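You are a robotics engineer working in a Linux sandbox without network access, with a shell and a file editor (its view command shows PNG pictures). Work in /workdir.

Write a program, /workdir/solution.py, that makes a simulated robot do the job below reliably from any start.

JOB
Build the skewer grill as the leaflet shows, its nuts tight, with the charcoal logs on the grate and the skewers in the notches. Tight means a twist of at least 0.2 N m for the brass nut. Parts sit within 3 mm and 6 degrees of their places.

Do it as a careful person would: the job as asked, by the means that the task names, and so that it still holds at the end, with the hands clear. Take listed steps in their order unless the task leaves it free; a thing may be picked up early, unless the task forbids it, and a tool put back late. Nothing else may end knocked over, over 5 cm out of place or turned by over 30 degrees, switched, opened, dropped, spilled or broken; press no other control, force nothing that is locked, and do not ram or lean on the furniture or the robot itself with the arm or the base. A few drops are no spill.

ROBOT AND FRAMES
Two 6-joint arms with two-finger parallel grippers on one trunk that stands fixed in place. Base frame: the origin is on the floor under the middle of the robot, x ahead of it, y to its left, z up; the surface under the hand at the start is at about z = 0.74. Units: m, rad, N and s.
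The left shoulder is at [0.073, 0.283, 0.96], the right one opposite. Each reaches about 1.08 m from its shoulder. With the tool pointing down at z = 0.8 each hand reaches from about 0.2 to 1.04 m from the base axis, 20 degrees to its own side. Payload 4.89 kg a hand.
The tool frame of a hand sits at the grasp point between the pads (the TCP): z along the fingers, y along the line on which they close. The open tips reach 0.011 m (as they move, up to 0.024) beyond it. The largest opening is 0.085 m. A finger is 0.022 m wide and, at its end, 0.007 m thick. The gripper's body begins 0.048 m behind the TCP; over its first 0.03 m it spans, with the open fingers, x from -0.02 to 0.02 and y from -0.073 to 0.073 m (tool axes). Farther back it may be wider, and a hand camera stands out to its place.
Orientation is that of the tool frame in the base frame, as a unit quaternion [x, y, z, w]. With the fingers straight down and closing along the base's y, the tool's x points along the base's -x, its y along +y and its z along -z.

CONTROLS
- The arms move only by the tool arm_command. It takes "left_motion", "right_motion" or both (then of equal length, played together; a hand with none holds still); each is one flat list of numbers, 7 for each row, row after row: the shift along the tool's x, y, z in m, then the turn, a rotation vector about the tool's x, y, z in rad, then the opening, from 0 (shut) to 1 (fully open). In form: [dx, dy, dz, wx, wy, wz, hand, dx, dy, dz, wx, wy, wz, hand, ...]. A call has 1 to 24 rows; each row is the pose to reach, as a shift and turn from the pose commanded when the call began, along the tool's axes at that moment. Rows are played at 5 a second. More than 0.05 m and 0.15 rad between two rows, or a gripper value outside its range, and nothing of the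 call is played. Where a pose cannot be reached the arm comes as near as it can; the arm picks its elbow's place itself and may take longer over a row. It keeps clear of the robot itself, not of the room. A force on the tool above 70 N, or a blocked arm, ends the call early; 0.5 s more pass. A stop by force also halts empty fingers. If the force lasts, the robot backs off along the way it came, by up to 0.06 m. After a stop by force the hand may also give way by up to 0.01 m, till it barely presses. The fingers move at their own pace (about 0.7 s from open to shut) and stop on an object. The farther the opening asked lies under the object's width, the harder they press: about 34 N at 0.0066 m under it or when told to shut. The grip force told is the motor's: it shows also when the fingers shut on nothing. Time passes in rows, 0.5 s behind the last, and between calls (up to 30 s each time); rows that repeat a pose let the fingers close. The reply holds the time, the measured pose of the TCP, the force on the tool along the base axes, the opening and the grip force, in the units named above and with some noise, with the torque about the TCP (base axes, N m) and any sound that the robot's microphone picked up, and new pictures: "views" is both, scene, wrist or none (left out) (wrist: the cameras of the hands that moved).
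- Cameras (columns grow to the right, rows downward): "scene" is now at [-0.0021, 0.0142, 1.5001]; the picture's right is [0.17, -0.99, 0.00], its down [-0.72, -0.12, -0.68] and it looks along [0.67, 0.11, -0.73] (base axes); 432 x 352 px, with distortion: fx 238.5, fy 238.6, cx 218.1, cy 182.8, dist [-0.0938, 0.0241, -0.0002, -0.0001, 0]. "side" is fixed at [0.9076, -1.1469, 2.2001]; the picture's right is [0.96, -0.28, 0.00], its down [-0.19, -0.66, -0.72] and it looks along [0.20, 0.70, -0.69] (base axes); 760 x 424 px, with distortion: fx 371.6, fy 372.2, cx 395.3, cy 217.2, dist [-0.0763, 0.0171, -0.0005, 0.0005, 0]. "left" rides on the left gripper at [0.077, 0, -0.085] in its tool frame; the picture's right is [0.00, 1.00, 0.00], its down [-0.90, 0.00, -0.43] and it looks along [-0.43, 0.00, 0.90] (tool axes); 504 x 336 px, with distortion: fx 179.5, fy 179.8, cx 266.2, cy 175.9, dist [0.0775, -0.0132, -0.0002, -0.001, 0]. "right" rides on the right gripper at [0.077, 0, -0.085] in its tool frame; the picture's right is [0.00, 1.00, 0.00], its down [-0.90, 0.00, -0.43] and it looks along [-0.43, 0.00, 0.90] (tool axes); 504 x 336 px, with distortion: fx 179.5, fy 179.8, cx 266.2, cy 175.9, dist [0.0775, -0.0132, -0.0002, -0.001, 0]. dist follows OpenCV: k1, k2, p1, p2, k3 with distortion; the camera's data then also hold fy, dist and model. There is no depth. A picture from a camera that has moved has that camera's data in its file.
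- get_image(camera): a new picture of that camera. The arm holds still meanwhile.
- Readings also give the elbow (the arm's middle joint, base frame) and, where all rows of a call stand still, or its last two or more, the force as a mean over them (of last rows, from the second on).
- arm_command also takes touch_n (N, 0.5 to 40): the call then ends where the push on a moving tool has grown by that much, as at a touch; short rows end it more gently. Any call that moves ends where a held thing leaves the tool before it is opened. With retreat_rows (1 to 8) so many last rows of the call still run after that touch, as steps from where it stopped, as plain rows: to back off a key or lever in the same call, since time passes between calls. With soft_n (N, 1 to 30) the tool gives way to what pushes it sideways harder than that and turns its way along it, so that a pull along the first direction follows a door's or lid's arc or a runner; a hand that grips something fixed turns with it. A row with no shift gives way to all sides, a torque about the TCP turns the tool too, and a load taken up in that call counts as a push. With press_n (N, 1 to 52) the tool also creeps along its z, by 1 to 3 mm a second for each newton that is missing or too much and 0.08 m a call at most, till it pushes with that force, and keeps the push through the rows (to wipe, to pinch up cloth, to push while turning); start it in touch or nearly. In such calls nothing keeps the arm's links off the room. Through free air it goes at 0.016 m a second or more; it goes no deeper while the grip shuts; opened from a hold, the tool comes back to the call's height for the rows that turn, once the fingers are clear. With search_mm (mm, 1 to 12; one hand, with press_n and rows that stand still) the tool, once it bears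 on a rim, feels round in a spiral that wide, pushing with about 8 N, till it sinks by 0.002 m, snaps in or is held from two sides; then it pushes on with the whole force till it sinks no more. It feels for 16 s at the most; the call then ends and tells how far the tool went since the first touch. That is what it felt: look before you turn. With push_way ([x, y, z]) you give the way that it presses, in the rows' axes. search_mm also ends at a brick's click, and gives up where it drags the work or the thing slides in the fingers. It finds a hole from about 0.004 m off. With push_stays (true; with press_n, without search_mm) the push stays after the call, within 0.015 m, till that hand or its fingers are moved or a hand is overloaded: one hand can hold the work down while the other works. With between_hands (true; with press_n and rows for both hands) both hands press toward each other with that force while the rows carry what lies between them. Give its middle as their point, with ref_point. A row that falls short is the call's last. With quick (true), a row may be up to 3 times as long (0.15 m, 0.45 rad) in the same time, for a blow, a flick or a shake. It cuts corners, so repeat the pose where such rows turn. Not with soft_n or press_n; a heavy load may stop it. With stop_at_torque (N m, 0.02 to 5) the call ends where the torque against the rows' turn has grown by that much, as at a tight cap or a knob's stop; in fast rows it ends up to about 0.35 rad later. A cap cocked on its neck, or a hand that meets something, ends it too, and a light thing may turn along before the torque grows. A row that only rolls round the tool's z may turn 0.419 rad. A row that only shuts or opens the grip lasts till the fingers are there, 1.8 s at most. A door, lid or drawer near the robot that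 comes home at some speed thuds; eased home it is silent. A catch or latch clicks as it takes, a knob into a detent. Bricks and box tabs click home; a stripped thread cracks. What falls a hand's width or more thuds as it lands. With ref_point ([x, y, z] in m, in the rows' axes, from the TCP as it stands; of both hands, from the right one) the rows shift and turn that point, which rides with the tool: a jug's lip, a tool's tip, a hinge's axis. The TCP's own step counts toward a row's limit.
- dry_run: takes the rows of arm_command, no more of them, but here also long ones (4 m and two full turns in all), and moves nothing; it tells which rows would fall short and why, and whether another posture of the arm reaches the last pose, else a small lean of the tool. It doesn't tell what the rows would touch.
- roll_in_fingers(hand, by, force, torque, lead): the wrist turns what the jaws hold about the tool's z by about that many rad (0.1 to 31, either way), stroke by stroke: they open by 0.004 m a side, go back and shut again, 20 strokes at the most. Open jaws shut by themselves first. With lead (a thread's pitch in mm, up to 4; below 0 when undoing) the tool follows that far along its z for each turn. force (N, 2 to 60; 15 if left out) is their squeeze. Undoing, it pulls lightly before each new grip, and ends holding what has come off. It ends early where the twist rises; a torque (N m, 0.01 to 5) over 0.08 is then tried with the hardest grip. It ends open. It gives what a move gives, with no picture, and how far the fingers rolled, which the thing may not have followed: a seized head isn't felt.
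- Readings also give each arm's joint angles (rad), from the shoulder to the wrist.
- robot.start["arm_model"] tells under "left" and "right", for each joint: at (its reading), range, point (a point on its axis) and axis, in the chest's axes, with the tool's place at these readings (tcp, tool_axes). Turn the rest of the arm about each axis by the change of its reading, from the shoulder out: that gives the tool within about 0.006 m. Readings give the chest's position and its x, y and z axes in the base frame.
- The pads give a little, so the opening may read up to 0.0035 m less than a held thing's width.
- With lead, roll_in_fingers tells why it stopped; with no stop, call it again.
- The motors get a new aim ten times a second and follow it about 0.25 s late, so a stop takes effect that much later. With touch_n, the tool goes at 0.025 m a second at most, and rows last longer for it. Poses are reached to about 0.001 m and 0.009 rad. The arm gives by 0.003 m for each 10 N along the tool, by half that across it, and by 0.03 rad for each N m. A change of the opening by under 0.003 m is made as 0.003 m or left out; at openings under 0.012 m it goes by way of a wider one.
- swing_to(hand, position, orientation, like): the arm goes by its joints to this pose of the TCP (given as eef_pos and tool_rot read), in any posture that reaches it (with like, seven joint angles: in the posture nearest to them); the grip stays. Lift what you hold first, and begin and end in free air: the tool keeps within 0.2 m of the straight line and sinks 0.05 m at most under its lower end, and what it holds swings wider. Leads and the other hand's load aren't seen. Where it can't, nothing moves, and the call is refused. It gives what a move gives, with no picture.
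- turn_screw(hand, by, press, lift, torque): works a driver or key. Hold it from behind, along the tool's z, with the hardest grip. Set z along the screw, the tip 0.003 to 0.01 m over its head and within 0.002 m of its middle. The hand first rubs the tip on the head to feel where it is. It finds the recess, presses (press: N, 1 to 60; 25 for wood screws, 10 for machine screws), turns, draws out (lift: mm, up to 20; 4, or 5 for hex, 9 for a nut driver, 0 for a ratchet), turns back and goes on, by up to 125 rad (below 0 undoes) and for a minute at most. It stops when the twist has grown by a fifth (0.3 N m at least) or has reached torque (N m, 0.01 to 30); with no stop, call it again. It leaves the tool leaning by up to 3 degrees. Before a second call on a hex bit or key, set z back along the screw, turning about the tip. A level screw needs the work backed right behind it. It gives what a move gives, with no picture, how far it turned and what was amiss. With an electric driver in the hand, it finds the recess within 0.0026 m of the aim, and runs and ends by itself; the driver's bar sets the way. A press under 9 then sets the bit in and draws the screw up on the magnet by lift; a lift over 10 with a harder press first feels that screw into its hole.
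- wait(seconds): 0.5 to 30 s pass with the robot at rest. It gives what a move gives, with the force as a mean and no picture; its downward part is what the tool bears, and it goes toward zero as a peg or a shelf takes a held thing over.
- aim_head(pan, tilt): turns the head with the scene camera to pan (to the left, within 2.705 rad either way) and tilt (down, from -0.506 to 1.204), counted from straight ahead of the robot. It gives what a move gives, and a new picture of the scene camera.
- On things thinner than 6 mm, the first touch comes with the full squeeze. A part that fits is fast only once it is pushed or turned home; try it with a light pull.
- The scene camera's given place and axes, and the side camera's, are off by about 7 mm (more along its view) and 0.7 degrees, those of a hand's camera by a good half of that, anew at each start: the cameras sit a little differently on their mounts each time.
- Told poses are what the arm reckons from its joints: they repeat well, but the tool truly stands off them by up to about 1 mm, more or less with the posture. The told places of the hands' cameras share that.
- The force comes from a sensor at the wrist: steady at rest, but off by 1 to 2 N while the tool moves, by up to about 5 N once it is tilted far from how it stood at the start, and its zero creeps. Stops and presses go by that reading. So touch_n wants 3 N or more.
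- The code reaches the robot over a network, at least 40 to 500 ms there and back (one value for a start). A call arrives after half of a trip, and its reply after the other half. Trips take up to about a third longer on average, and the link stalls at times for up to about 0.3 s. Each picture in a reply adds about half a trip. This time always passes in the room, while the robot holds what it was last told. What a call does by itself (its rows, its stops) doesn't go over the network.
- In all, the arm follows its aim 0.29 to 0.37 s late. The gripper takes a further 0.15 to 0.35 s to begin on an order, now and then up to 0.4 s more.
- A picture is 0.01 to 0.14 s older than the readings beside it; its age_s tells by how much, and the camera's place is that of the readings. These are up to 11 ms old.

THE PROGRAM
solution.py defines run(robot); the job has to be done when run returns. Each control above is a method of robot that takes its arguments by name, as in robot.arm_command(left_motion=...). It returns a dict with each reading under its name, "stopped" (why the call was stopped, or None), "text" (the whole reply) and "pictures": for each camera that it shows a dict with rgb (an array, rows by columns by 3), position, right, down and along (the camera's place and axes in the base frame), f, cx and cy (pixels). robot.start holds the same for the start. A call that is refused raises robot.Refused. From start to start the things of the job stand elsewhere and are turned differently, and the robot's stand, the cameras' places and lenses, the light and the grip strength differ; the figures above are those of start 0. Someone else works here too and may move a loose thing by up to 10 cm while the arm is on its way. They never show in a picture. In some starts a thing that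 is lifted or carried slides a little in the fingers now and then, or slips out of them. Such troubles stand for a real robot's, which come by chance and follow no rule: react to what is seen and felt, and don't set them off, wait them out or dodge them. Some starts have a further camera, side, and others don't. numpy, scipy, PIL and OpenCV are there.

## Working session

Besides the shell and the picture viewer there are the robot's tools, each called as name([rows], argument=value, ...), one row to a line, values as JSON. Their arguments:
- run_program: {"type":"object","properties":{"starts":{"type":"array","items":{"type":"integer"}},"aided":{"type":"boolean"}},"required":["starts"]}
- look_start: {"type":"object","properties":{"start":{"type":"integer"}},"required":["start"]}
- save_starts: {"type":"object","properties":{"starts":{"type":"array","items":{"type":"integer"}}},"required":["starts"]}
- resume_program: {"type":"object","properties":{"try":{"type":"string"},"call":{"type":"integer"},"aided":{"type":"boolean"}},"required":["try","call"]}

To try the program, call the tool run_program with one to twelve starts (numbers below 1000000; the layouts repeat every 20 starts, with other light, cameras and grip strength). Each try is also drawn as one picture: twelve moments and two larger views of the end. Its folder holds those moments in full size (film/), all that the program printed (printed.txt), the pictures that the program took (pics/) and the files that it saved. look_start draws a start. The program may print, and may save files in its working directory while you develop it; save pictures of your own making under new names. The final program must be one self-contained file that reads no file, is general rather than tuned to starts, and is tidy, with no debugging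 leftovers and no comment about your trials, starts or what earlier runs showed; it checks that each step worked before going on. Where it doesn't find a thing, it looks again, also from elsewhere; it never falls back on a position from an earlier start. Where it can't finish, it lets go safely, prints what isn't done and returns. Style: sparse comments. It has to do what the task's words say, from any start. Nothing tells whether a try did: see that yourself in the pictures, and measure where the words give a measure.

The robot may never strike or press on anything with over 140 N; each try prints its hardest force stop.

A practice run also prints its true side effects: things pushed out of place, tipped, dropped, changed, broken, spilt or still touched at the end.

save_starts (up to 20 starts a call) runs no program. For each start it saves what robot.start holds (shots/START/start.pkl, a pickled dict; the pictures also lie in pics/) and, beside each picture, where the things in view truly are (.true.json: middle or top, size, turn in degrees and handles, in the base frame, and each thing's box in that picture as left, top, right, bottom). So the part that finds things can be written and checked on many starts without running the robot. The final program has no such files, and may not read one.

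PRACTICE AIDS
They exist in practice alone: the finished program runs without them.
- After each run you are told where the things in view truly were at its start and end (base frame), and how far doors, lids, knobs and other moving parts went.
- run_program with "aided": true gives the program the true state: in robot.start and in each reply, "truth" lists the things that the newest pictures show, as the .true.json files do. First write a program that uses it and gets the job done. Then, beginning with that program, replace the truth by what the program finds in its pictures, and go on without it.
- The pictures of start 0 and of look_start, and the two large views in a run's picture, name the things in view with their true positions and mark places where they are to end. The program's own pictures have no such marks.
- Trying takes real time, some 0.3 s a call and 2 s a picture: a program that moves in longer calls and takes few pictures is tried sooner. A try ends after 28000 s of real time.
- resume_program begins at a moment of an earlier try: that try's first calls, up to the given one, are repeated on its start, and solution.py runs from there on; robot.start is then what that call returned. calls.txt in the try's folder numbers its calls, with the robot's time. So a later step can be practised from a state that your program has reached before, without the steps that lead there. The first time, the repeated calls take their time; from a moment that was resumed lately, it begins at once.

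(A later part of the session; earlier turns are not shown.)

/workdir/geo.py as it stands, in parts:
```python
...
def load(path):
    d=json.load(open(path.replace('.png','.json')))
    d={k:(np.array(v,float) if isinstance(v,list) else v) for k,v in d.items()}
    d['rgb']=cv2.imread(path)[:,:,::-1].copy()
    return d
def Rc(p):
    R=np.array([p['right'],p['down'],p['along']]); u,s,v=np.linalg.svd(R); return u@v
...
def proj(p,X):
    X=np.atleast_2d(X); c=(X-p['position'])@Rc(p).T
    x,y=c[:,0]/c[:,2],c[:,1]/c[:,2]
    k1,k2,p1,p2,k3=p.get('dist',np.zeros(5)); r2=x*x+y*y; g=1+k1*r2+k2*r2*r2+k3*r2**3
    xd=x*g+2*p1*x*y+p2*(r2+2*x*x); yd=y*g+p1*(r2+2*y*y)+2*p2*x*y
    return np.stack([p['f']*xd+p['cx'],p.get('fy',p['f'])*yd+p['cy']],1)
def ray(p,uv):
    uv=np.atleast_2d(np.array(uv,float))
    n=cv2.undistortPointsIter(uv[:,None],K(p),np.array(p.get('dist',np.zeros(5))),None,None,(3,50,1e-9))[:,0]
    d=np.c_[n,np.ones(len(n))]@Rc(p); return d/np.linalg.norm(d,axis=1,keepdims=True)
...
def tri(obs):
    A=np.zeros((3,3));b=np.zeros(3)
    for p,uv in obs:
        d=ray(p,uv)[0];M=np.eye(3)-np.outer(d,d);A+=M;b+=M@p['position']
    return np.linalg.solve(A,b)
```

View /workdir/view/a.png

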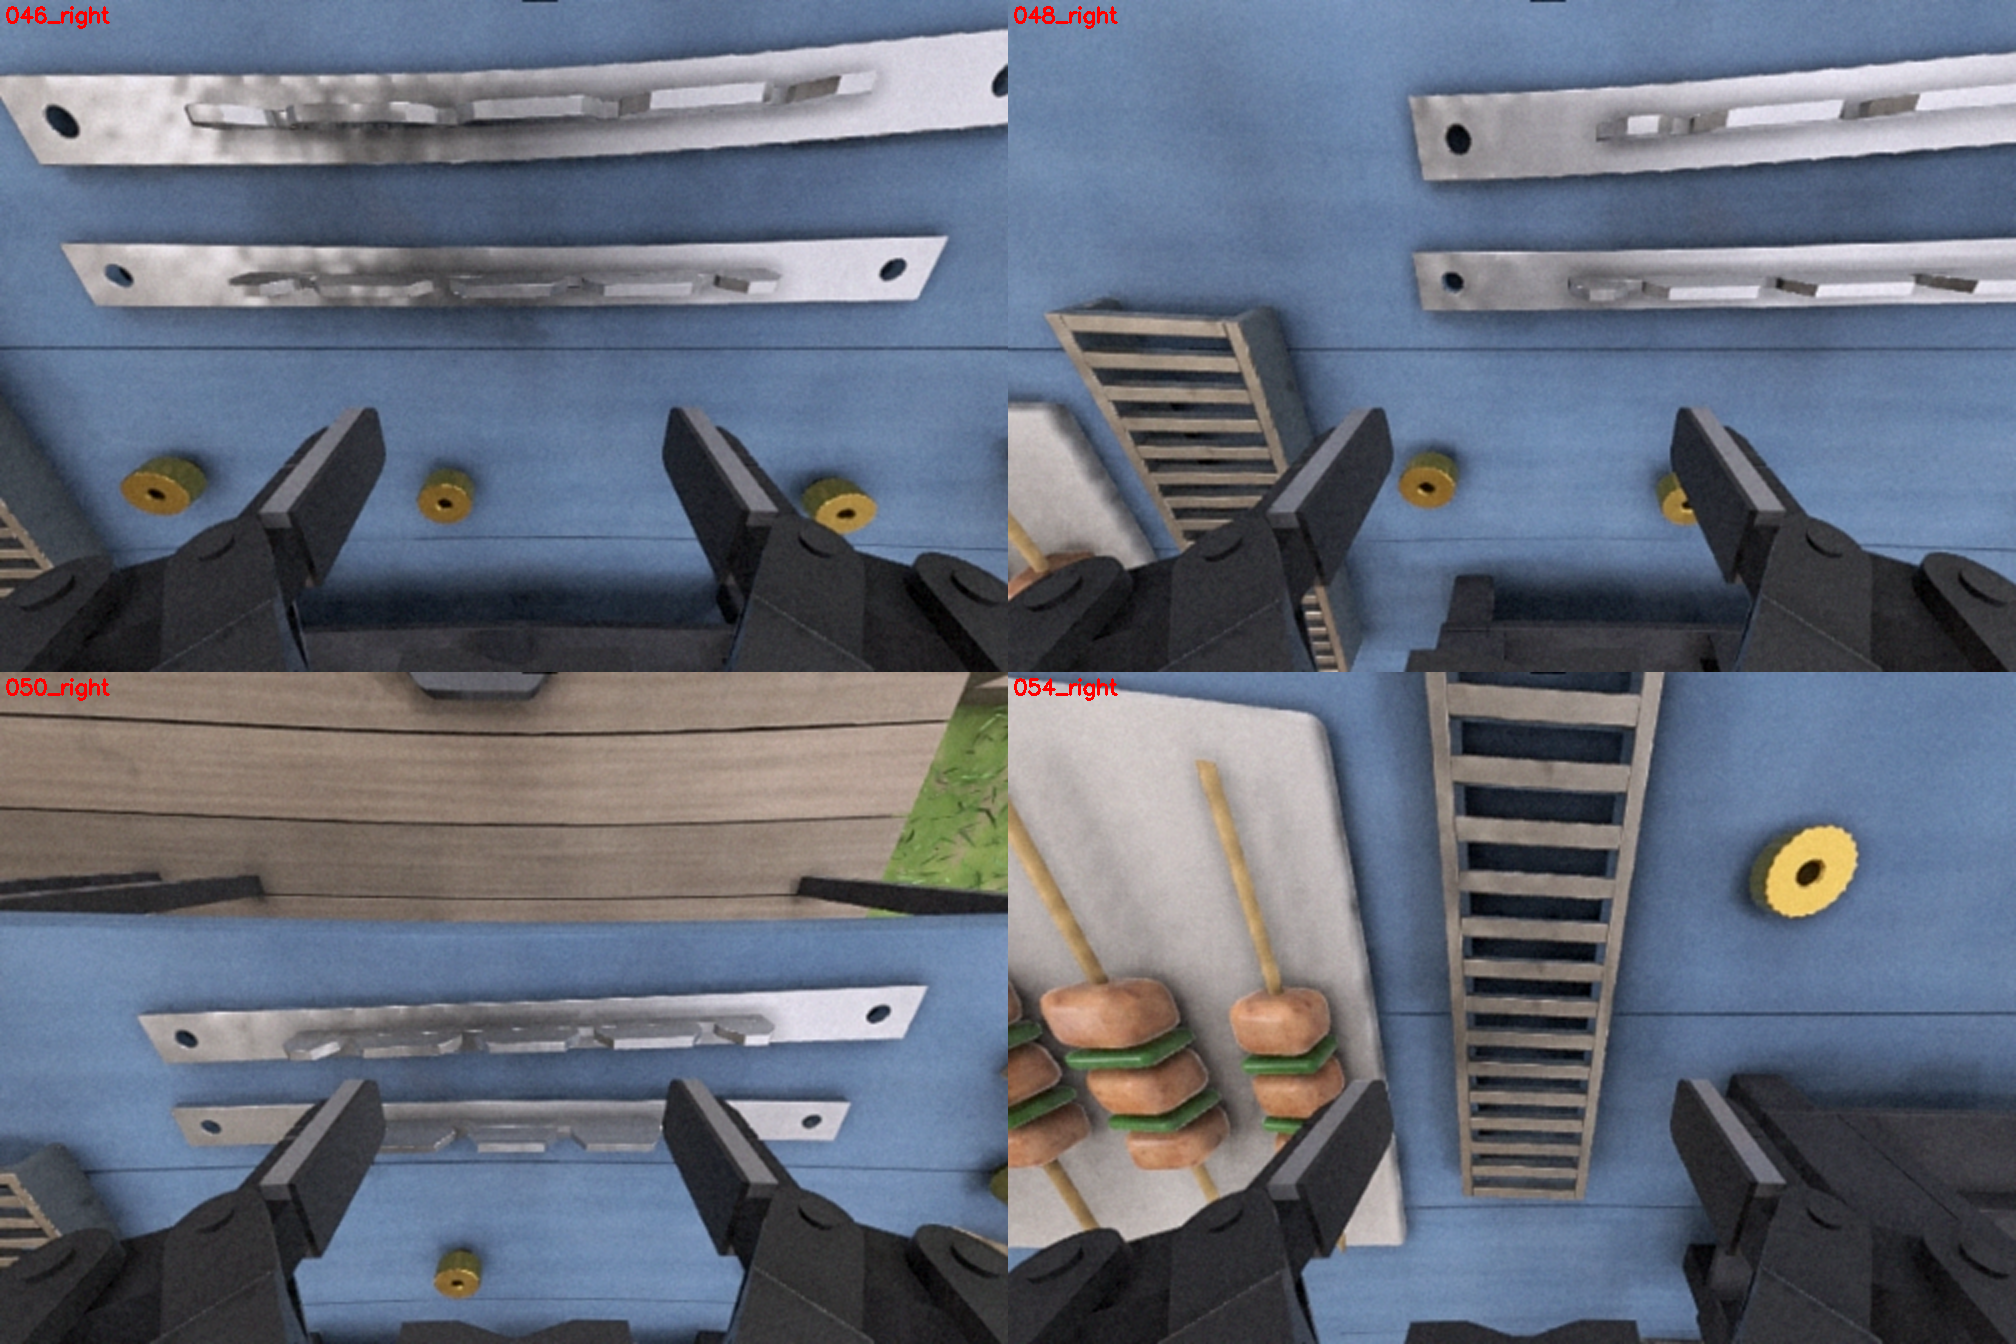

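View /workdir/view/b.png

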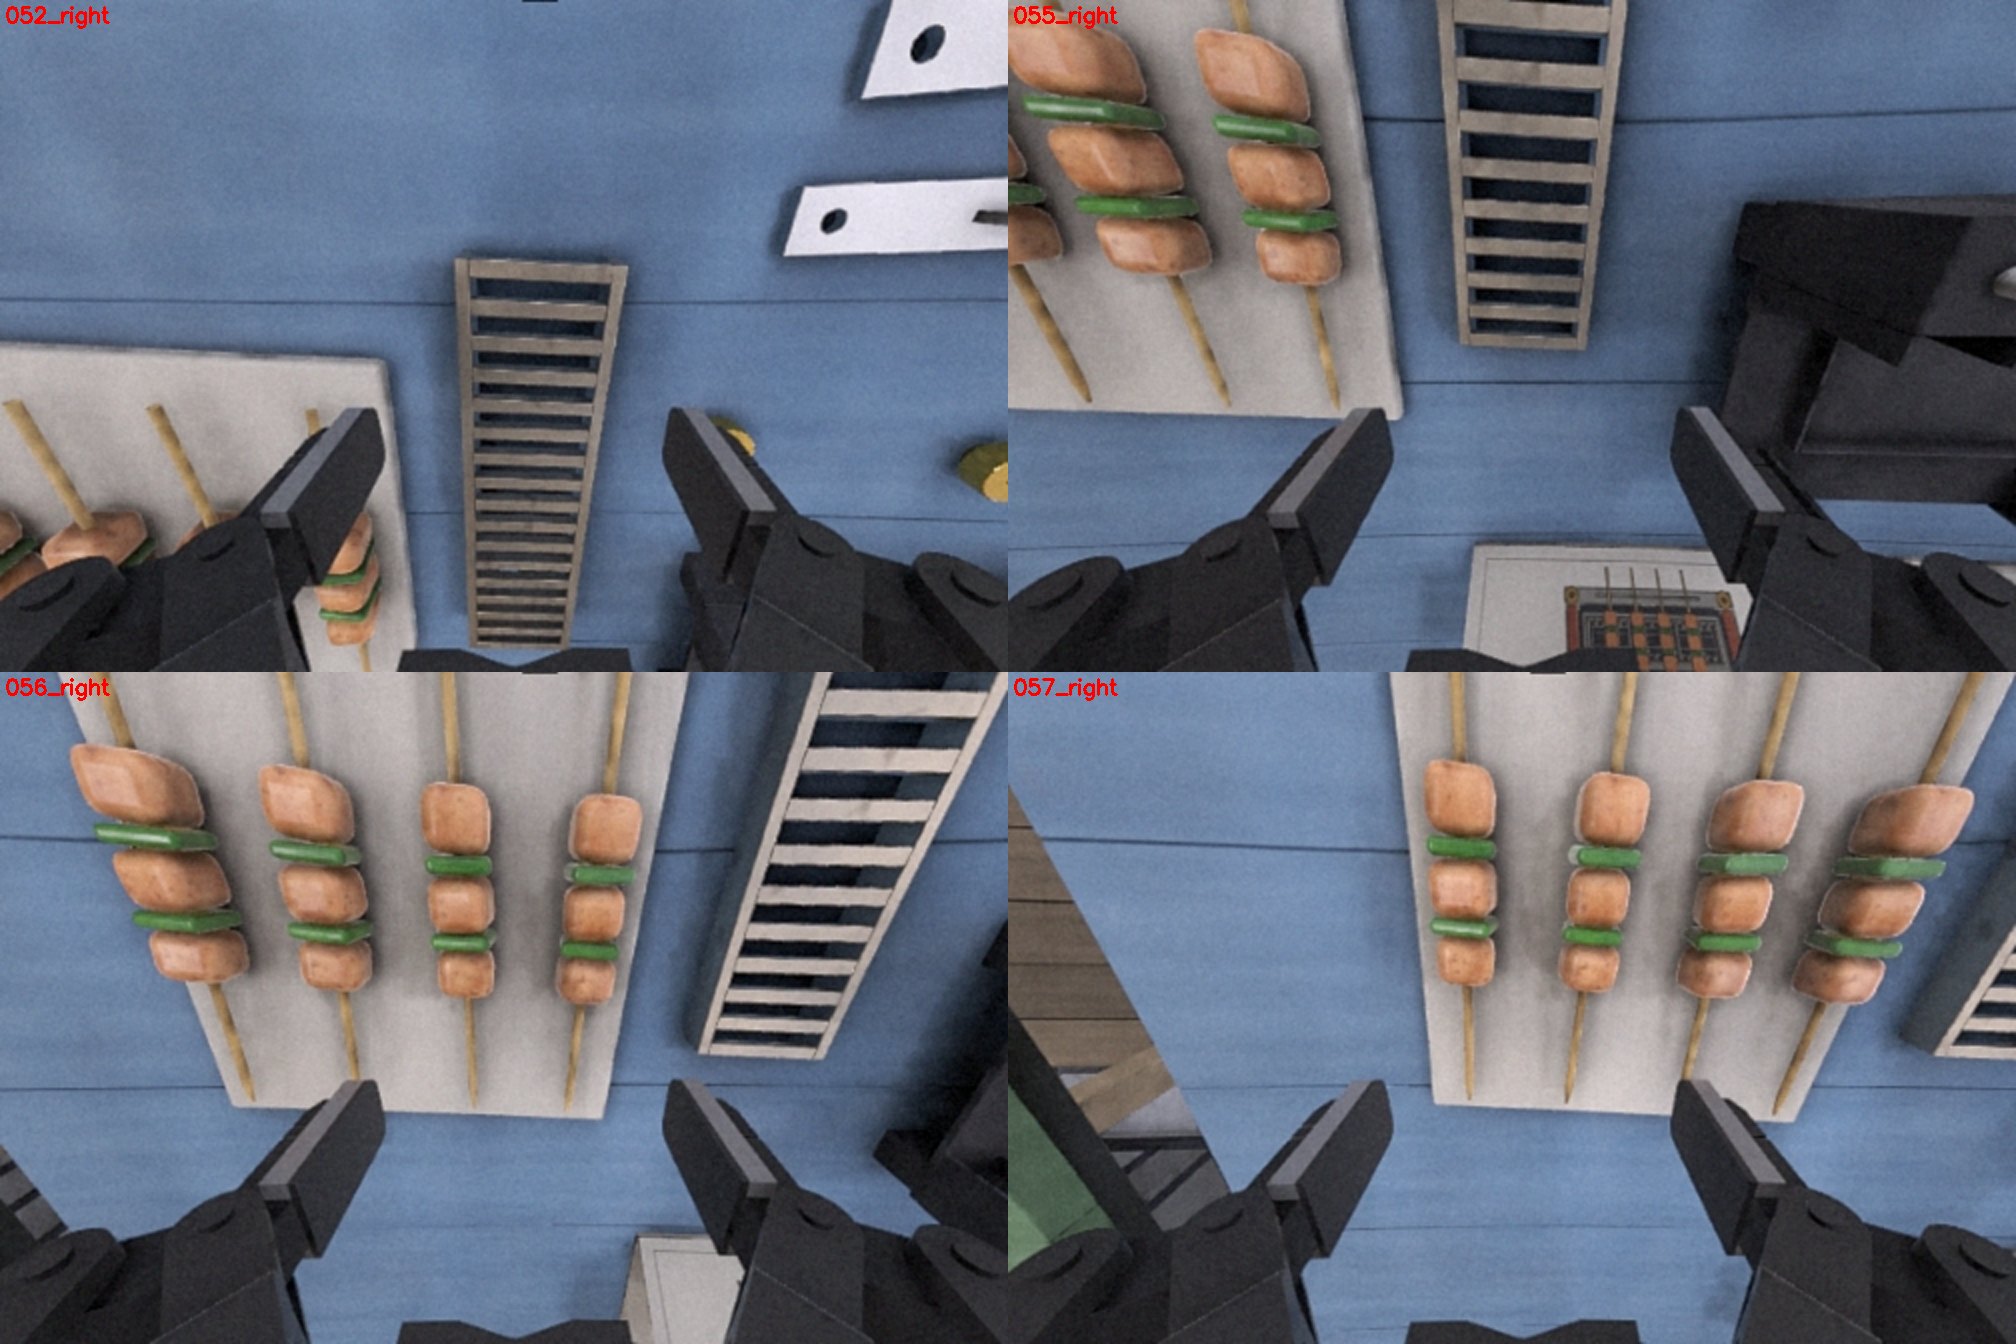

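```bash
cd /workdir; cat > dev/ba.py <<'E'
import sys; sys.path.insert(0,'/workdir')
from geo import *
import glob
from scipy.optimize import least_squares
from scipy.spatial.transform import Rotation as Rot
def corrected(p,x):
    q=dict(p); R=Rc(p); R2=Rot.from_rotvec(x[3:]).as_matrix()@R
    q['position']=p['position']+x[:3]@R; q['right'],q['down'],q['along']=R2; return q
def calibrate(fs):
    P=[load(f) for f in fs]
    G=np.array([cv2.cvtColor(p['rgb'],cv2.COLOR_RGB2GRAY) for p in P])
    mask=np.full(G[0].shape,255,np.uint8)
    cv2.fillPoly(mask,[np.array([[0,270],[85,265],[165,195],[200,195],[200,240],[160,300],[160,318],[360,318],[360,300],[325,240],[325,195],[360,195],[430,265],[504,270],[504,336],[0,336]])],0)
    sift=cv2.SIFT_create(contrastThreshold=0.02,enable_precise_upscale=True)
    F=[]
    for g in G:
        k,d=sift.detectAndCompute(cv2.GaussianBlur(g,(0,0),0.6),mask); F.append((np.array([a.pt for a in k]),d))
    M=[]
    for i in range(len(P)):
        for j in range(i):
            b=P[j]['position']-P[i]['position']
            if not 0.02<np.linalg.norm(b)<0.3: continue
            m=cv2.BFMatcher().knnMatch(F[i][1],F[j][1],k=2)
            m=[a for a,c in m if a.distance<0.7*c.distance]
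            if len(m)<4: continue
            a=F[i][0][[x.queryIdx for x in m]];c=F[j][0][[x.trainIdx for x in m]]
            M.append((i,j,ray(P[i],a)@Rc(P[i]).T,ray(P[j],c)@Rc(P[j]).T))
    def res(x):
        Q=[corrected(p,x) for p in P]; R=[Rc(q) for q in Q]; out=[]
        for i,j,a,c in M:
            b=Q[j]['position']-Q[i]['position']; a=a@R[i]; c=c@R[j]
            n1=np.cross(b,a); n2=np.cross(b,c)
            out.append(180*(n1*c).sum(1)/np.sqrt((n1**2).sum(1)+(n2**2).sum(1)))
        return np.concatenate(out)
    x=np.zeros(6)
    for s in (2,0.6,0.3):
        r=least_squares(res,x,loss='cauchy',f_scale=s,x_scale=0.001); x=r.x
    e=res(x); print(len(e),'med',np.median(abs(res(np.zeros(6)))),np.median(abs(e)),np.round(x*1000,2), np.round(np.sqrt(np.diag(np.linalg.inv(r.jac.T@r.jac)))*300,2))
    return x
if __name__=='__main__':
    fs=sorted(glob.glob(sys.argv[1]+'/pics/*_'+sys.argv[2]+'.png'))
    x=calibrate(fs); np.save(sys.argv[1]+'/cal_'+sys.argv[2]+'.npy',x)
    calibrate(fs[::2]); calibrate(fs[1::2])
E
python3 dev/ba.py runs/003_start0 right
```

```text
18945 med 1.868684559515174 0.3719594318399034 [ 2.14  3.95 10.1   6.24 -3.86 -0.94] [0.05 0.07 0.05 0.14 0.15 0.07]
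4229 med 1.8132315132378147 0.36490194496344486 [ 2.3   4.22  9.64  6.08 -3.41 -0.9 ] [0.08 0.16 0.11 0.29 0.27 0.13]
4446 med 2.234495600158885 0.39606466740679386 [ 2.18  3.49 10.53  6.75 -3.53 -1.22] [0.08 0.15 0.11 0.28 0.27 0.15]
```

save_starts(starts=[20,21,22,28,33,48])

```text
shots/20: start.pkl, pics/000_scene.true.json, pics/000_right.true.json, pics/000_left.true.json, pics/000_side.true.json
shots/21: start.pkl, pics/000_scene.true.json, pics/000_right.true.json, pics/000_left.true.json, pics/000_side.true.json
shots/22: start.pkl, pics/000_scene.true.json, pics/000_right.true.json, pics/000_left.true.json, pics/000_side.true.json
shots/28: start.pkl, pics/000_scene.true.json, pics/000_right.true.json, pics/000_left.true.json, pics/000_side.true.json
shots/33: start.pkl, pics/000_scene.true.json, pics/000_right.true.json, pics/000_left.true.json, pics/000_side.true.json
shots/48: start.pkl, pics/000_scene.true.json, pics/000_right.true.json, pics/000_left.true.json, pics/000_side.true.json
```

```bash
cd /workdir; cat > dev/ba2.py <<'E'
import sys; sys.path.insert(0,'/workdir')
from geo import *
import glob
from scipy.optimize import least_squares
from scipy.spatial.transform import Rotation as Rot
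def corrected(p,x):
    q=dict(p); R=Rc(p); R2=Rot.from_rotvec(x[3:6]).as_matrix()@R
    q['position']=p['position']+x[:3]@R; q['right'],q['down'],q['along']=R2
    if len(x)>6:
        q['f']=p['f']*(1+x[6]);q['fy']=p['fy']*(1+x[6]+x[7]);q['cx']=p['cx']+x[8]*1000;q['cy']=p['cy']+x[9]*1000
        q['dist']=p['dist']+np.array([x[10],x[11],0,0,0])
    return q
def matches(fs):
    P=[load(f) for f in fs]
    G=np.array([cv2.cvtColor(p['rgb'],cv2.COLOR_RGB2GRAY) for p in P])
    mask=np.full(G[0].shape,255,np.uint8)
    cv2.fillPoly(mask,[np.array([[0,270],[85,265],[165,195],[200,195],[200,240],[160,300],[160,318],[360,318],[360,300],[325,240],[325,195],[360,195],[430,265],[504,270],[504,336],[0,336]])],0)
    sift=cv2.SIFT_create(contrastThreshold=0.02,enable_precise_upscale=True)
    F=[]
    for g in G:
        k,d=sift.detectAndCompute(cv2.GaussianBlur(g,(0,0),0.6),mask)
        ok=[a.size<6 for a in k]
        F.append((np.array([a.pt for a in k])[ok],d[ok]))
    M=[]
    for i in range(len(P)):
        for j in range(i):
            b=P[j]['position']-P[i]['position']
            if not 0.02<np.linalg.norm(b)<0.3: continue
            m=cv2.BFMatcher().knnMatch(F[i][1],F[j][1],k=2)
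            m=[a for a,c in m if a.distance<0.65*c.distance]
            if len(m)<4: continue
            M.append((i,j,F[i][0][[x.queryIdx for x in m]],F[j][0][[x.trainIdx for x in m]]))
    return P,M
def calibrate(P,M,free):
    def full(y):
        x=np.zeros(12);x[free]=y;return x
    def res(y):
        Q=[corrected(p,full(y)) for p in P]; out=[]
        for i,j,a,c in M:
            b=Q[j]['position']-Q[i]['position']; a=ray(Q[i],a); c=ray(Q[j],c)
            n1=np.cross(b,a); n2=np.cross(b,c)
            out.append(Q[0]['f']*(n1*c).sum(1)/np.sqrt((n1**2).sum(1)+(n2**2).sum(1)))
        return np.concatenate(out)
    x=np.zeros(len(free))
    for s in (2,0.3):
        r=least_squares(res,x,loss='cauchy',f_scale=s,x_scale=0.001,diff_step=None,max_nfev=12); x=r.x
    e=res(x); print(len(e),'med',np.median(abs(e)),np.round(full(x)*1000,2), np.round(np.sqrt(np.diag(np.linalg.inv(r.jac.T@r.jac)))*300,2))
    return full(x)
if __name__=='__main__':
    fs=sorted(glob.glob(sys.argv[1]+'/pics/*_'+sys.argv[2]+'.png'))
    P,M=matches(fs)
    for free in (range(6),range(7),list(range(7))+[8,9],range(12)):
        x=calibrate(P,M,list(free))
    np.save(sys.argv[1]+'/cal_'+sys.argv[2]+'.npy',x)
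E
time python3 dev/ba2.py runs/003_start0 right
python3 - <<'E'
import json,glob,pickle
for s in (0,20,1,21,2,22,8,28,48,13,33):
    t=json.load(open(f'/workdir/shots/{s}/pics/000_left.true.json'))['things']
    st=pickle.load(open(f'/workdir/shots/{s}/start.pkl','rb'))
    print(s,t[0]['centre'],t[0]['yaw'],t[1]['centre'],st['left_eef_pos'],list(st['pictures']),st['pictures']['scene']['position'],st['pictures']['left']['f'],st['pictures']['left']['rgb'].shape)
E
```

```text
11283 med 0.24846776042046745 [ 2.07  4.   10.05  6.37 -4.03 -1.03  0.    0.    0.    0.    0.    0.  ] [0.07 0.1  0.07 0.19 0.21 0.08]
11283 med 0.24791082796085262 [ 2.    3.95 10.28  6.47 -4.15 -1.04 -1.06  0.    0.    0.    0.    0.  ] [0.08 0.1  0.14 0.2  0.22 0.08 0.57]
11283 med 0.24686082029291723 [ 1.88  3.84 10.39  6.   -3.6  -1.09 -1.42  0.   -0.25 -0.2   0.    0.  ] [0.07 0.12 0.14 0.33 0.28 0.08 0.59 0.08 0.1 ]
11283 med 0.2459952035045701 [ 1.87  3.82 10.34  6.05 -3.52 -1.04 -2.41  0.25 -0.28 -0.2   3.2  -1.38] [0.07 0.13 0.15 0.33 0.3  0.1  0.7  0.32 0.09 0.1  1.11 0.69]
0 [0.811, 0.079, 0.793] 90.0 [0.542, 0.346, 0.77] [0.5049, 0.3287, 1.0197] ['scene', 'right', 'left', 'side'] [-0.0021  0.0142  1.5001] 179.5 (336, 504, 3)
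20 [0.811, 0.079, 0.793] 90.0 [0.542, 0.346, 0.77] [0.5293, 0.3722, 1.0282] ['scene', 'right', 'left', 'side'] [ 0.1693 -1.37    1.5014] 179.5 (336, 504, 3)
1 [0.81, 0.14, 0.793] -90.0 [0.593, 0.46, 0.77] [0.6551, 0.4367, 1.094] ['scene', 'right', 'left', 'side'] [8.0000e-04 2.4900e-02 1.5092e+00] 179.5 (336, 504, 3)
21 [0.81, 0.14, 0.793] -90.0 [0.593, 0.46, 0.77] [0.5673, 0.3742, 1.0947] ['scene', 'right', 'left', 'side'] [-1.4000e-03  1.7000e-02  1.5018e+00] 179.5 (336, 504, 3)
2 [0.71, -0.06, 0.793] -90.0 [0.475, 0.393, 0.77] [0.5185, 0.214, 1.1202] ['scene', 'right', 'left', 'side'] [ 0.2168 -1.1762  1.3106] 179.5 (336, 504, 3)
22 [0.71, -0.06, 0.793] -90.0 [0.475, 0.393, 0.77] [0.5364, 0.1619, 1.1137] ['scene', 'right', 'left', 'side'] [-0.0034 -0.0076  1.4969] 179.5 (336, 504, 3)
8 [0.671, 0.151, 0.793] 169.0 [0.423, 0.395, 0.77] [0.5308, 0.3611, 1.0916] ['scene', 'right', 'left', 'side'] [ 0.1367 -1.4465  1.4227] 179.5 (336, 504, 3)
28 [0.671, 0.151, 0.793] 169.0 [0.423, 0.395, 0.77] [0.5352, 0.3311, 1.0437] ['scene', 'right', 'left', 'side'] [0.0019 0.0061 1.505 ] 179.5 (336, 504, 3)
48 [0.671, 0.151, 0.793] 169.0 [0.423, 0.395, 0.77] [0.5068, 0.3921, 1.0171] ['scene', 'right', 'left', 'side'] [-0.5356 -2.7565  1.8448] 179.5 (336, 504, 3)
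13 [0.844, 0.085, 0.793] 94.0 [0.656, 0.524, 0.77] [0.5164, 0.3424, 1.0896] ['scene', 'right', 'left', 'side'] [0.0079 0.0051 1.5174] 179.5 (336, 504, 3)
33 [0.844, 0.085, 0.793] 94.0 [0.656, 0.524, 0.77] [0.5373, 0.2801, 1.0945] ['scene', 'right', 'left', 'side'] [0.003  0.0077 1.5073] 179.5 (336, 504, 3)
real	0m32.660s
user	0m41.709s
sys	0m0.305s
```

```bash
cd /workdir; cat > dev/rect.py <<'E'
import sys; sys.path.insert(0,'/workdir'); sys.path.insert(0,'/workdir/dev')
from geo import *
from ba2 import corrected
X0=np.array([2.07,4.0,10.05,6.37,-4.03,-1.03])/1000
def L(n,run='003_start0',x=X0,side='right'): return corrected(load(f'/workdir/runs/{run}/pics/{n:03d}_{side}.png'),x)
def rect(p,o,e1,e2,r1,r2,S=10,g=0.55,grid=5,gain=1):
    a=np.arange(r1[0],r1[1],1/S);b=np.arange(r2[0],r2[1],1/S)
    A,B=np.meshgrid(a,b)
    X=np.array(o)+(A[...,None]*np.array(e1)+B[...,None]*np.array(e2))/1000
    uv=proj(p,X.reshape(-1,3)).reshape(*A.shape,2).astype(np.float32)
    im=cv2.remap(p['rgb'][:,:,::-1],uv[...,0],uv[...,1],cv2.INTER_CUBIC)
    im=np.clip((im/255.*gain)**g*255,0,255).astype(np.uint8)
    for v in range(int(np.ceil(r1[0]/grid)*grid),int(r1[1]),grid):
        for w in range(int(np.ceil(r2[0]/grid)*grid),int(r2[1]),grid):
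            cv2.circle(im,(int((v-r1[0])*S),int((w-r2[0])*S)),1,(0,0,255) if v%10 or w%10 else (0,255,255),-1)
        if v%10==0: cv2.putText(im,str(v),(int((v-r1[0])*S)-12,12),0,0.4,(0,0,255),1)
    for w in range(int(np.ceil(r2[0]/10)*10),int(r2[1]),10): cv2.putText(im,str(w),(0,int((w-r2[0])*S)+4),0,0.4,(0,0,255),1)
    return im
def tile(ims,cols,out):
    H=max(i.shape[0] for i in ims);W=max(i.shape[1] for i in ims)
    ims=[cv2.copyMakeBorder(i,0,H-i.shape[0]+2,0,W-i.shape[1]+2,0) for i in ims]
    while len(ims)%cols: ims.append(np.zeros_like(ims[0]))
    cv2.imwrite('/workdir/view/'+out,np.vstack([np.hstack(ims[i:i+cols]) for i in range(0,len(ims),cols)]))
E
cd dev; python3 - <<'E'
from rect import *
h=lambda u,v,ox=0,oy=0:[(u-ox)/2-0.25,(v-oy)/2-0.25]
print('post corner',tri([(L(21),h(1408,173,1008)),(L(35),h(1803,33,1008)),(L(40),h(1608,721,1008,672)),(L(34),h(716,327)),(L(30),h(1098,998,1008,672))]))
print('post corner2',tri([(L(35),h(1251,27,1008)),(L(34),h(332,326)),(L(25),h(432,1089,0,672))]))
print('kerb',tri([(L(35),h(1457,172,1008)),(L(34),h(466,343)),(L(25),h(510,965,0,672)),(L(40),h(1342,847,1008,672))]))
print('rail corner',tri([(L(46),h(62,243)),(L(48),h(1413,252,1008)),(L(50),h(172,1108,0,672)),(L(52),h(804,186))]))
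print('rail hole',tri([(L(46),h(119,274)),(L(48),h(1452,281,1008)),(L(50),h(211,1126,0,672)),(L(52),h(833,220))]),tri([(L(46),h(893,268)),(L(50),h(812,1121,0,672))]))
print('nut hole',tri([(L(46),h(157,494)),(L(48),h(1427,486,1008)),(L(54),h(1809,872,1008,672)),(L(30),h(1180,754,1008,672)),(L(35),h(1885,82,1008))]))
ims=[rect(L(n),[0.811,0.079,0.826],[0,1,0],[1,0,0],(-155,-105),(-78,-30),S=12,gain=2) for n in (21,40,35,34,30,25)]
tile(ims,3,'a.png')
E
```

```text
post corner [ 0.73859688 -0.0676925   0.8294764 ]
post corner2 [ 0.87836473 -0.06811246  0.82993137]
kerb [ 0.84146788 -0.03764042  0.77665981]
rail corner [ 0.55413463 -0.06238342  0.74488523]
rail hole [ 0.56432662 -0.04974127  0.74531167] [0.56127106 0.21991261 0.74595997]
nut hole [ 0.65748522 -0.06886079  0.75490941]
```

View /workdir/view/a.png

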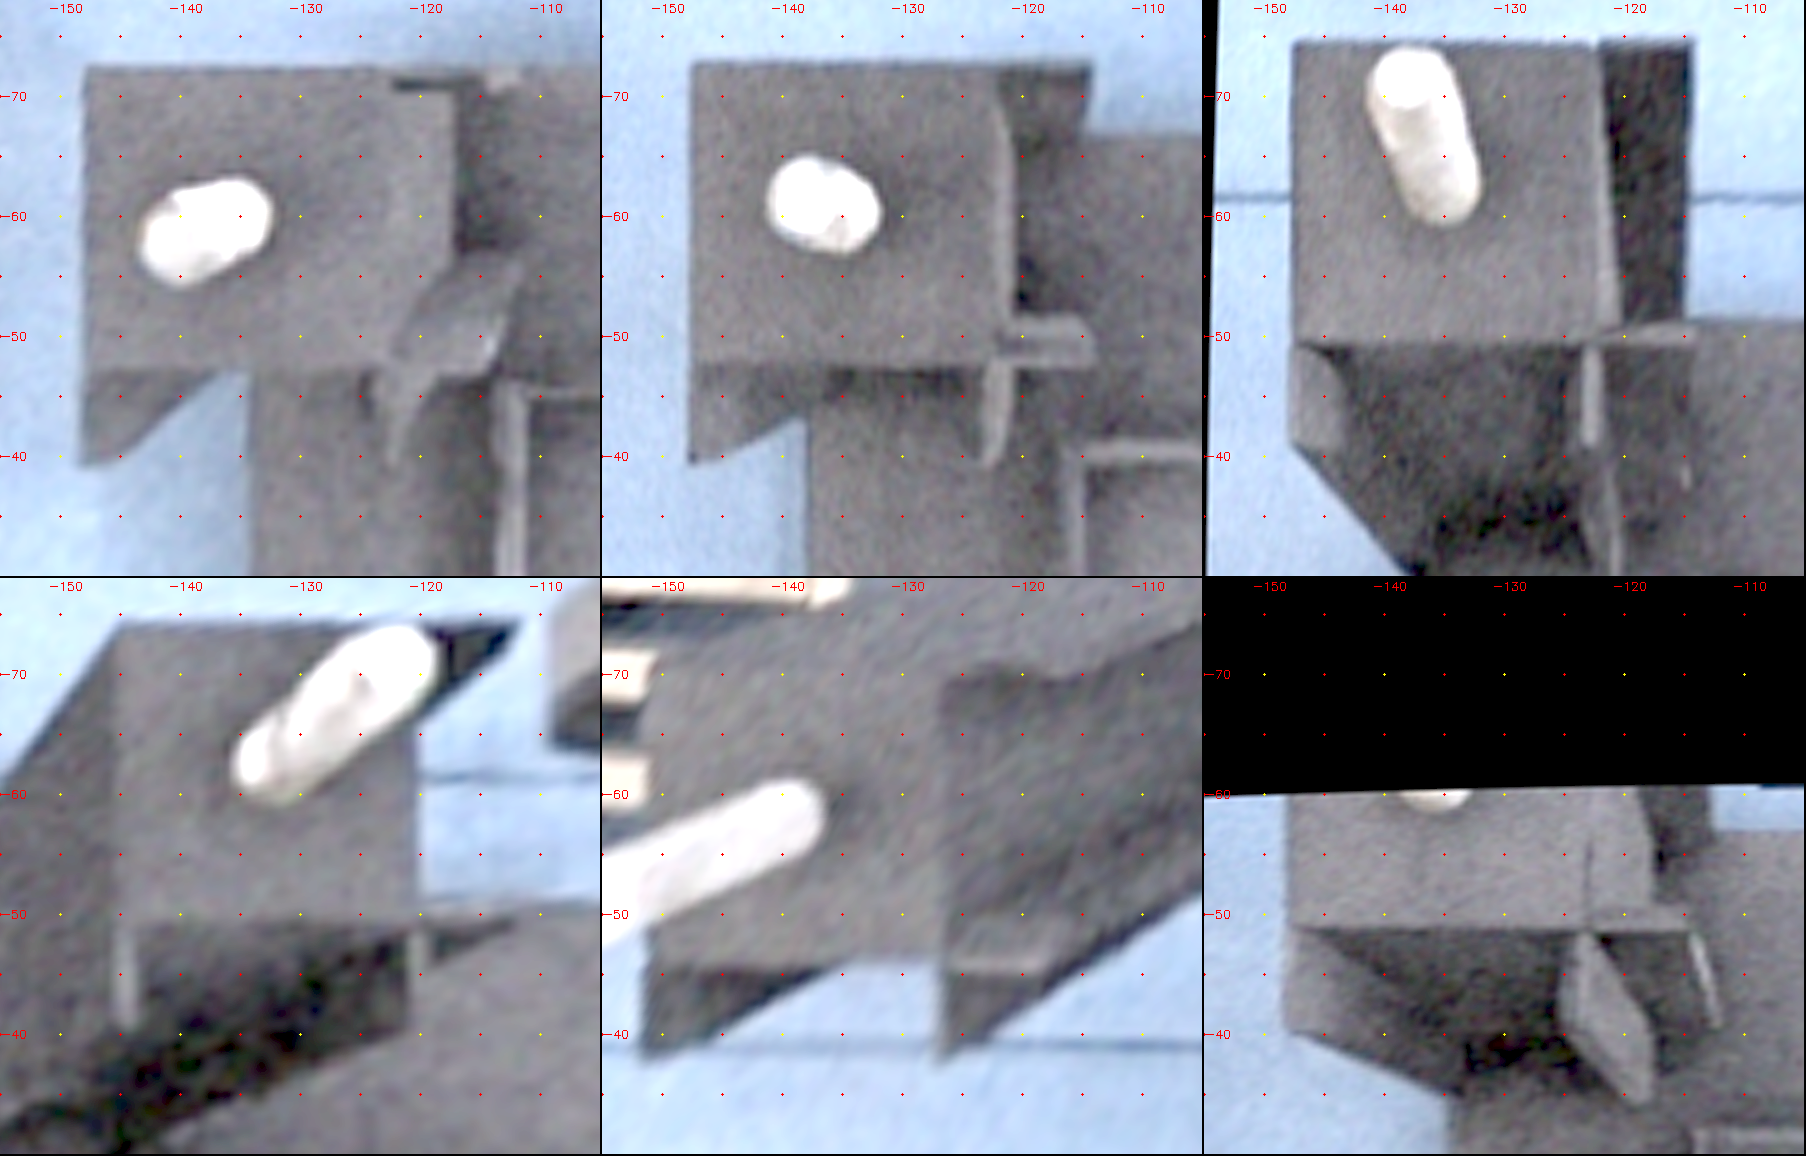

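```bash
cd /workdir/dev; python3 - <<'E'
from rect import *
h=lambda u,v,ox=0,oy=0:[(u-ox)/2-0.25,(v-oy)/2-0.25]
print('grate corner',tri([(L(21),h(1355,297,1008)),(L(25),h(316,868,0,672)),(L(34),h(545,146)),(L(54),h(1585,1198,1008,672)),(L(55),h(1586,349,1008)),(L(56),h(824,1058,0,672))]))
print('board corner',tri([(L(21),h(1218,358,1008)),(L(25),h(168,952,0,672)),(L(54),h(1402,1243,1008,672)),(L(55),h(1399,415,1008)),(L(56),h(602,1116,0,672))]))
print('floor edge',tri([(L(18),h(500,427)),(L(30),h(1512,1157,1008,672))]))
C=[0.8085,0.079,0]
ims=[]
for n,z in ((18,0.8295),(36,0.8295),(30,0.8295),(21,0.8295)):
    ims.append(rect(L(n),[C[0],C[1],z],[0,1,0],[1,0,0],(-22,22),(-78,-38),S=11,gain=2.5))
for n,z in ((21,0.7766),(35,0.7766),(25,0.7766),(34,0.7766)):
    ims.append(rect(L(n),[C[0],C[1],z],[0,1,0],[1,0,0],(-140,-96),(5,45),S=11,gain=2.5))
for n,z in ((21,0.8295),(40,0.8295),(35,0.8295),(25,0.8295)):
    ims.append(rect(L(n),[C[0],C[1],z],[0,1,0],[1,0,0],(-152,-108),(-76,-36),S=11,gain=2.5))
tile(ims,4,'a.png')
ims=[]
ims.append(rect(L(30),[C[0]-0.0705,C[1],0.74],[0,1,0],[0,0,-1],(-155,155),(-115,5),S=6,gain=1.5))
ims.append(rect(L(44),[C[0]-0.0705,C[1],0.74],[0,1,0],[0,0,-1],(-155,155),(-115,5),S=6,gain=1.5))
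tile(ims,1,'b.png')
E
```

```text
grate corner [ 0.79992118 -0.12988807  0.75826946]
board corner [ 0.84497328 -0.2265649   0.74650929]
floor edge [0.88039363 0.0629653  0.76778911]
```

View /workdir/view/a.png

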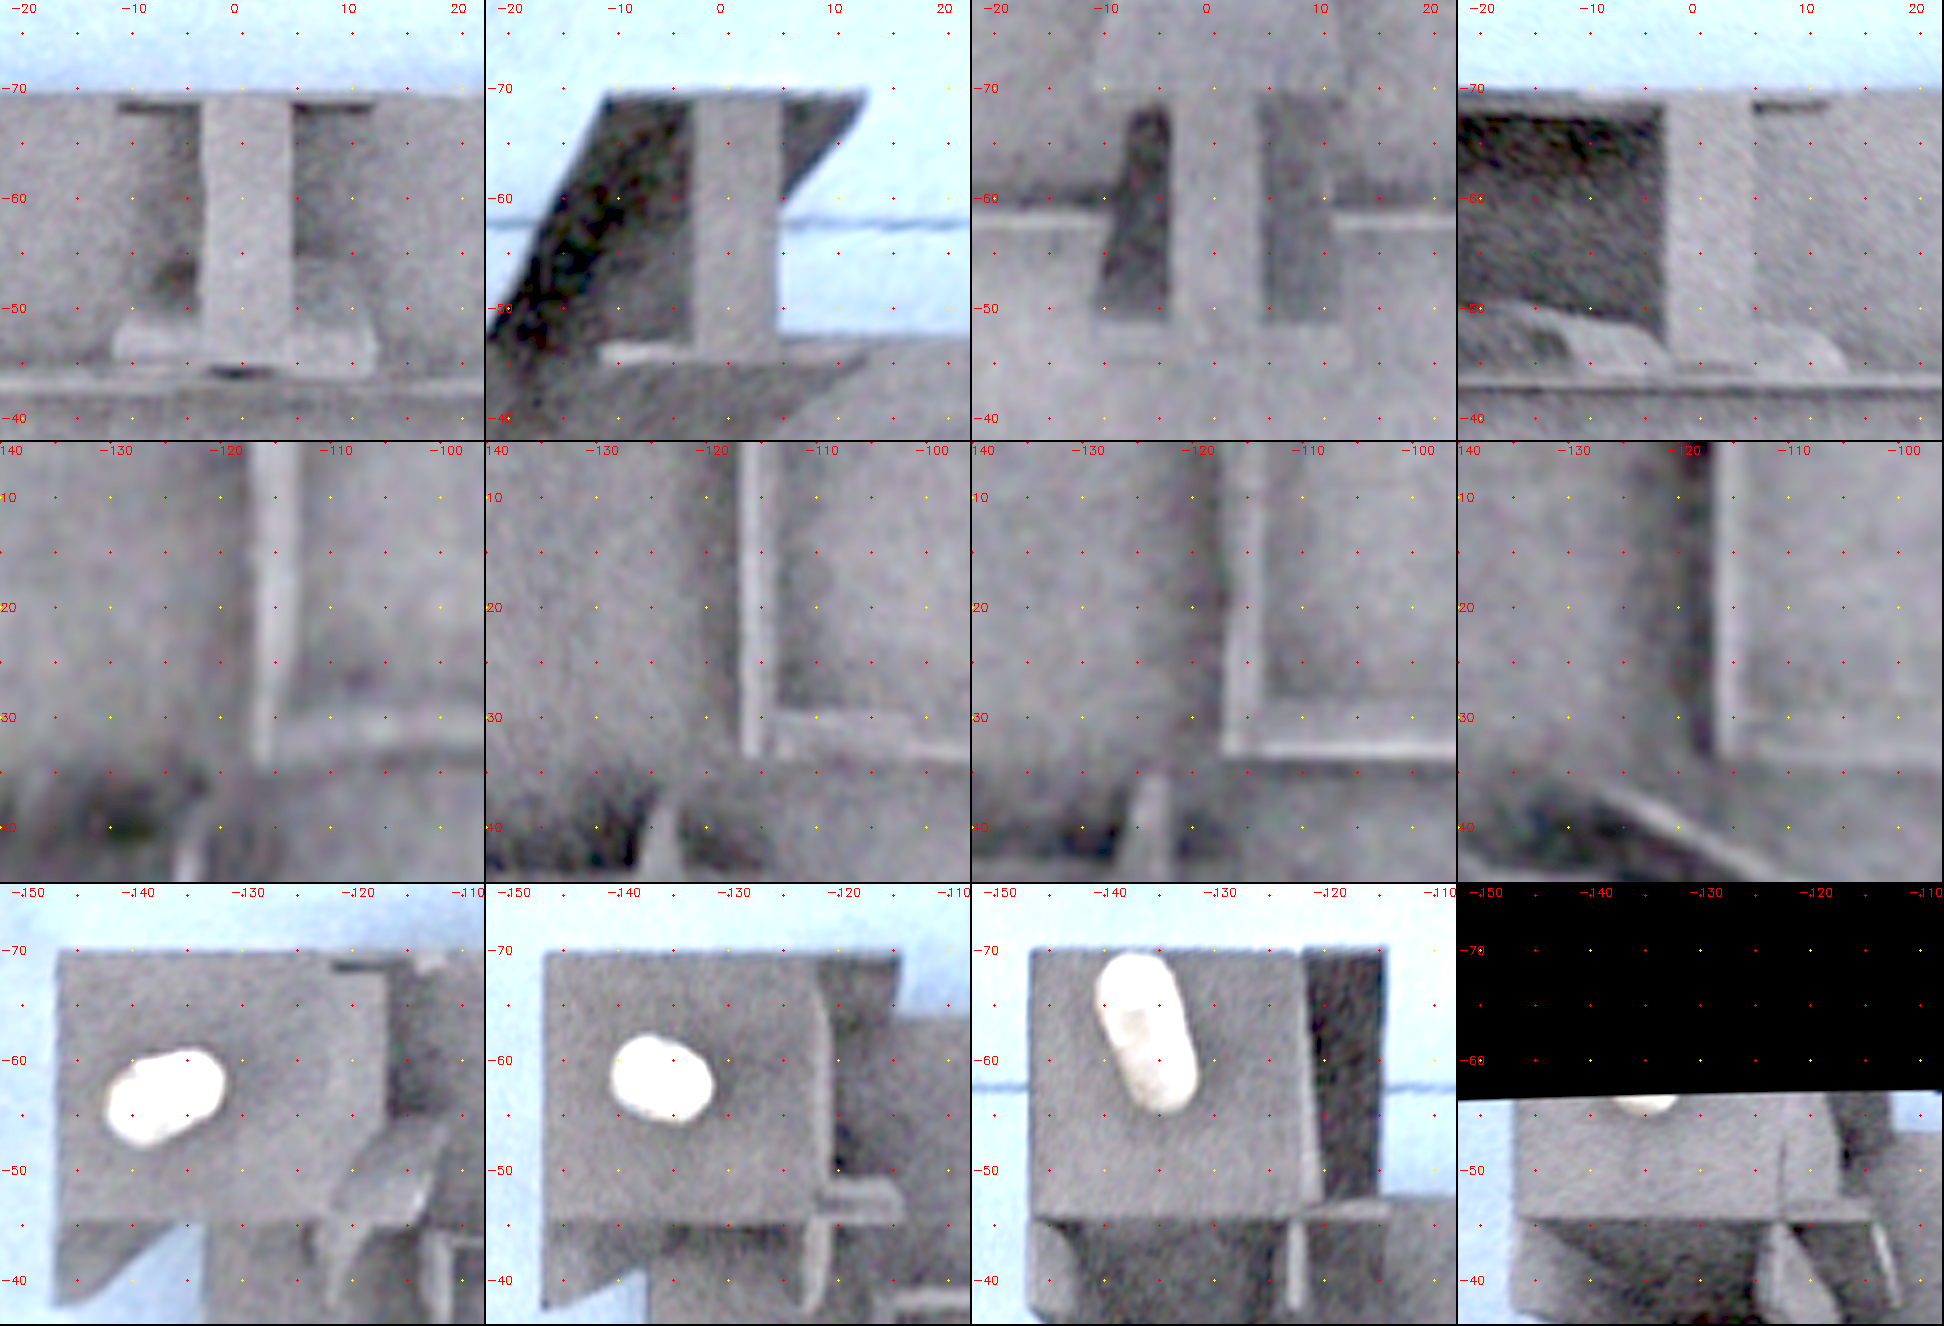

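```bash
cd /workdir; cat > dev/base1.py <<'E'
import numpy as np, cv2, time, pickle
from scipy.spatial.transform import Rotation as Rot

def down(yaw=0.0, pitch=0.0, roll=0.0):
    return (Rot.from_euler('z', yaw) * Rot.from_euler('y', -pitch) * Rot.from_euler('x', roll) * Rot.from_quat([0, 1, 0, 0])).as_matrix()
LOG = []
class Arm:
    def __init__(s, robot, side):
        s.r, s.side, s.grip = robot, side, 1.0
        s.take(robot.start); s.cp, s.cR, s.a = s.p, s.R, np.zeros(3)
        s.cR = np.array(robot.start['arm_model'][side]['tool_axes']).T
        u, _, v = np.linalg.svd(s.cR); s.cR = u @ v
    def take(s, rep):
        s.p = np.array(rep[s.side + '_eef_pos']); s.R = Rot.from_quat(rep[s.side + '_tool_rot']).as_matrix()
        s.f = np.array(rep[s.side + '_force']); s.open = rep[s.side + '_opening']
def go(targets, hold=1, views=None, tag='', **kw):
    n = 1
    for s, (p, a) in targets.items():
        n = max(n, int(np.ceil(max(np.linalg.norm(np.array(p) - s.cp) / 0.045, np.linalg.norm(np.array(a) - s.a) / 0.135))))
    path = {s: [(s.cp + (np.array(p) - s.cp) * min(1, i / n), s.a + (np.array(a) - s.a) * min(1, i / n)) for i in range(1, n + hold + 1)] for s, (p, a) in targets.items()}
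    for k in range(0, n + hold, 24):
        args = dict(kw)
        for s in targets:
            part = path[s][k:k + 24]
            args[s.side + '_motion'] = [float(x) for p, a in part for x in (*(s.cR.T @ (p - s.cp)), *Rot.from_matrix(s.cR.T @ down(*a)).as_rotvec(), s.grip)]
            s.cp, s.a = part[-1]; s.cR = down(*s.a)
        if k + 24 >= n + hold and views: args['views'] = views
        rep = s.r.arm_command(**args)
    LOG.append((tag, rep))
    for s in targets:
        s.take(rep)
        print(s.side, tag, 't', rep['t'], 'err', np.round((s.p - s.cp) * 1000, 1), np.round(Rot.from_matrix(s.R.T @ s.cR).as_rotvec() * 1000, 1), rep['stopped'])
        if np.linalg.norm(s.p - s.cp) > 0.003: s.cp, s.cR = s.p, s.R
    return rep
def survey(L, R):
    r = np.radians
    go({L: ([*L.cp[:2], 1.08], (0, 0, 0)), R: ([*R.cp[:2], 1.08], (0, 0, 0))})
    for x, y, yaw, pitch in ((0.52, 0.15, 0, 0), (0.72, 0.15, 0, 0), (0.80, 0.38, 50, -10), (0.76, 0.58, -50, 0), (0.60, 0.40, -100, -15), (0.50, 0.55, -20, 10), (0.60, 0.42, 80, -10), (0.66, 0.36, 0, -20)):
        go({L: ([x, y, 1.05], (r(yaw), r(pitch), 0)), R: ([x, y - 0.62, 1.05], (r(yaw), r(pitch), 0))}, views='wrist', tag='survey')
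E
cat dev/base1.py > solution.py; cat >> solution.py <<'E'
def run(robot):
    t0 = time.time()
    L, R = Arm(robot, 'left'), Arm(robot, 'right')
    LOG.append(('start', robot.start))
    survey(L, R)
    th = [t for _, rep in LOG for t in rep.get('truth', [])]
    print(th[0])
    c = np.array([t for t in th if 'frame' in t['name']][0]['centre'])
    r = np.radians
    go({L: ([0.45, 0.6, 1.1], (0, 0, 0)), R: ([0.45, -0.6, 1.1], (0, 0, 0))})
    for A, sg in ((R, -1), (L, 1)):
        go({A: ([c[0] - 0.05, c[1] + sg * 0.1, 1.0], (0, 0, 0))})
        for dx, dy, yaw in ((0, 0.1, 0), (-0.03, 0.02, 0), (0, 0.1, -90), (0, 0.06, -170), (0, 0.1, 60)):
            go({A: ([c[0] + dx, c[1] + sg * dy, 0.90], (r(yaw * sg), 0, 0))}, views='wrist', tag='frame')
        if A is L:
            for t in [t for t in LOG[0][1]['truth'] if 'brick' in t['name'] or 'log' in t['name']][::3]:
                go({A: ([*t['centre'][:2], 0.88], (0, 0, 0))}, views='wrist', tag='part')
        go({A: ([0.45, sg * 0.6, 1.1], (0, 0, 0))})
    pickle.dump(LOG, open('log.pkl', 'wb'))
    print('real', time.time() - t0)
E
```

```text
(no output)
```

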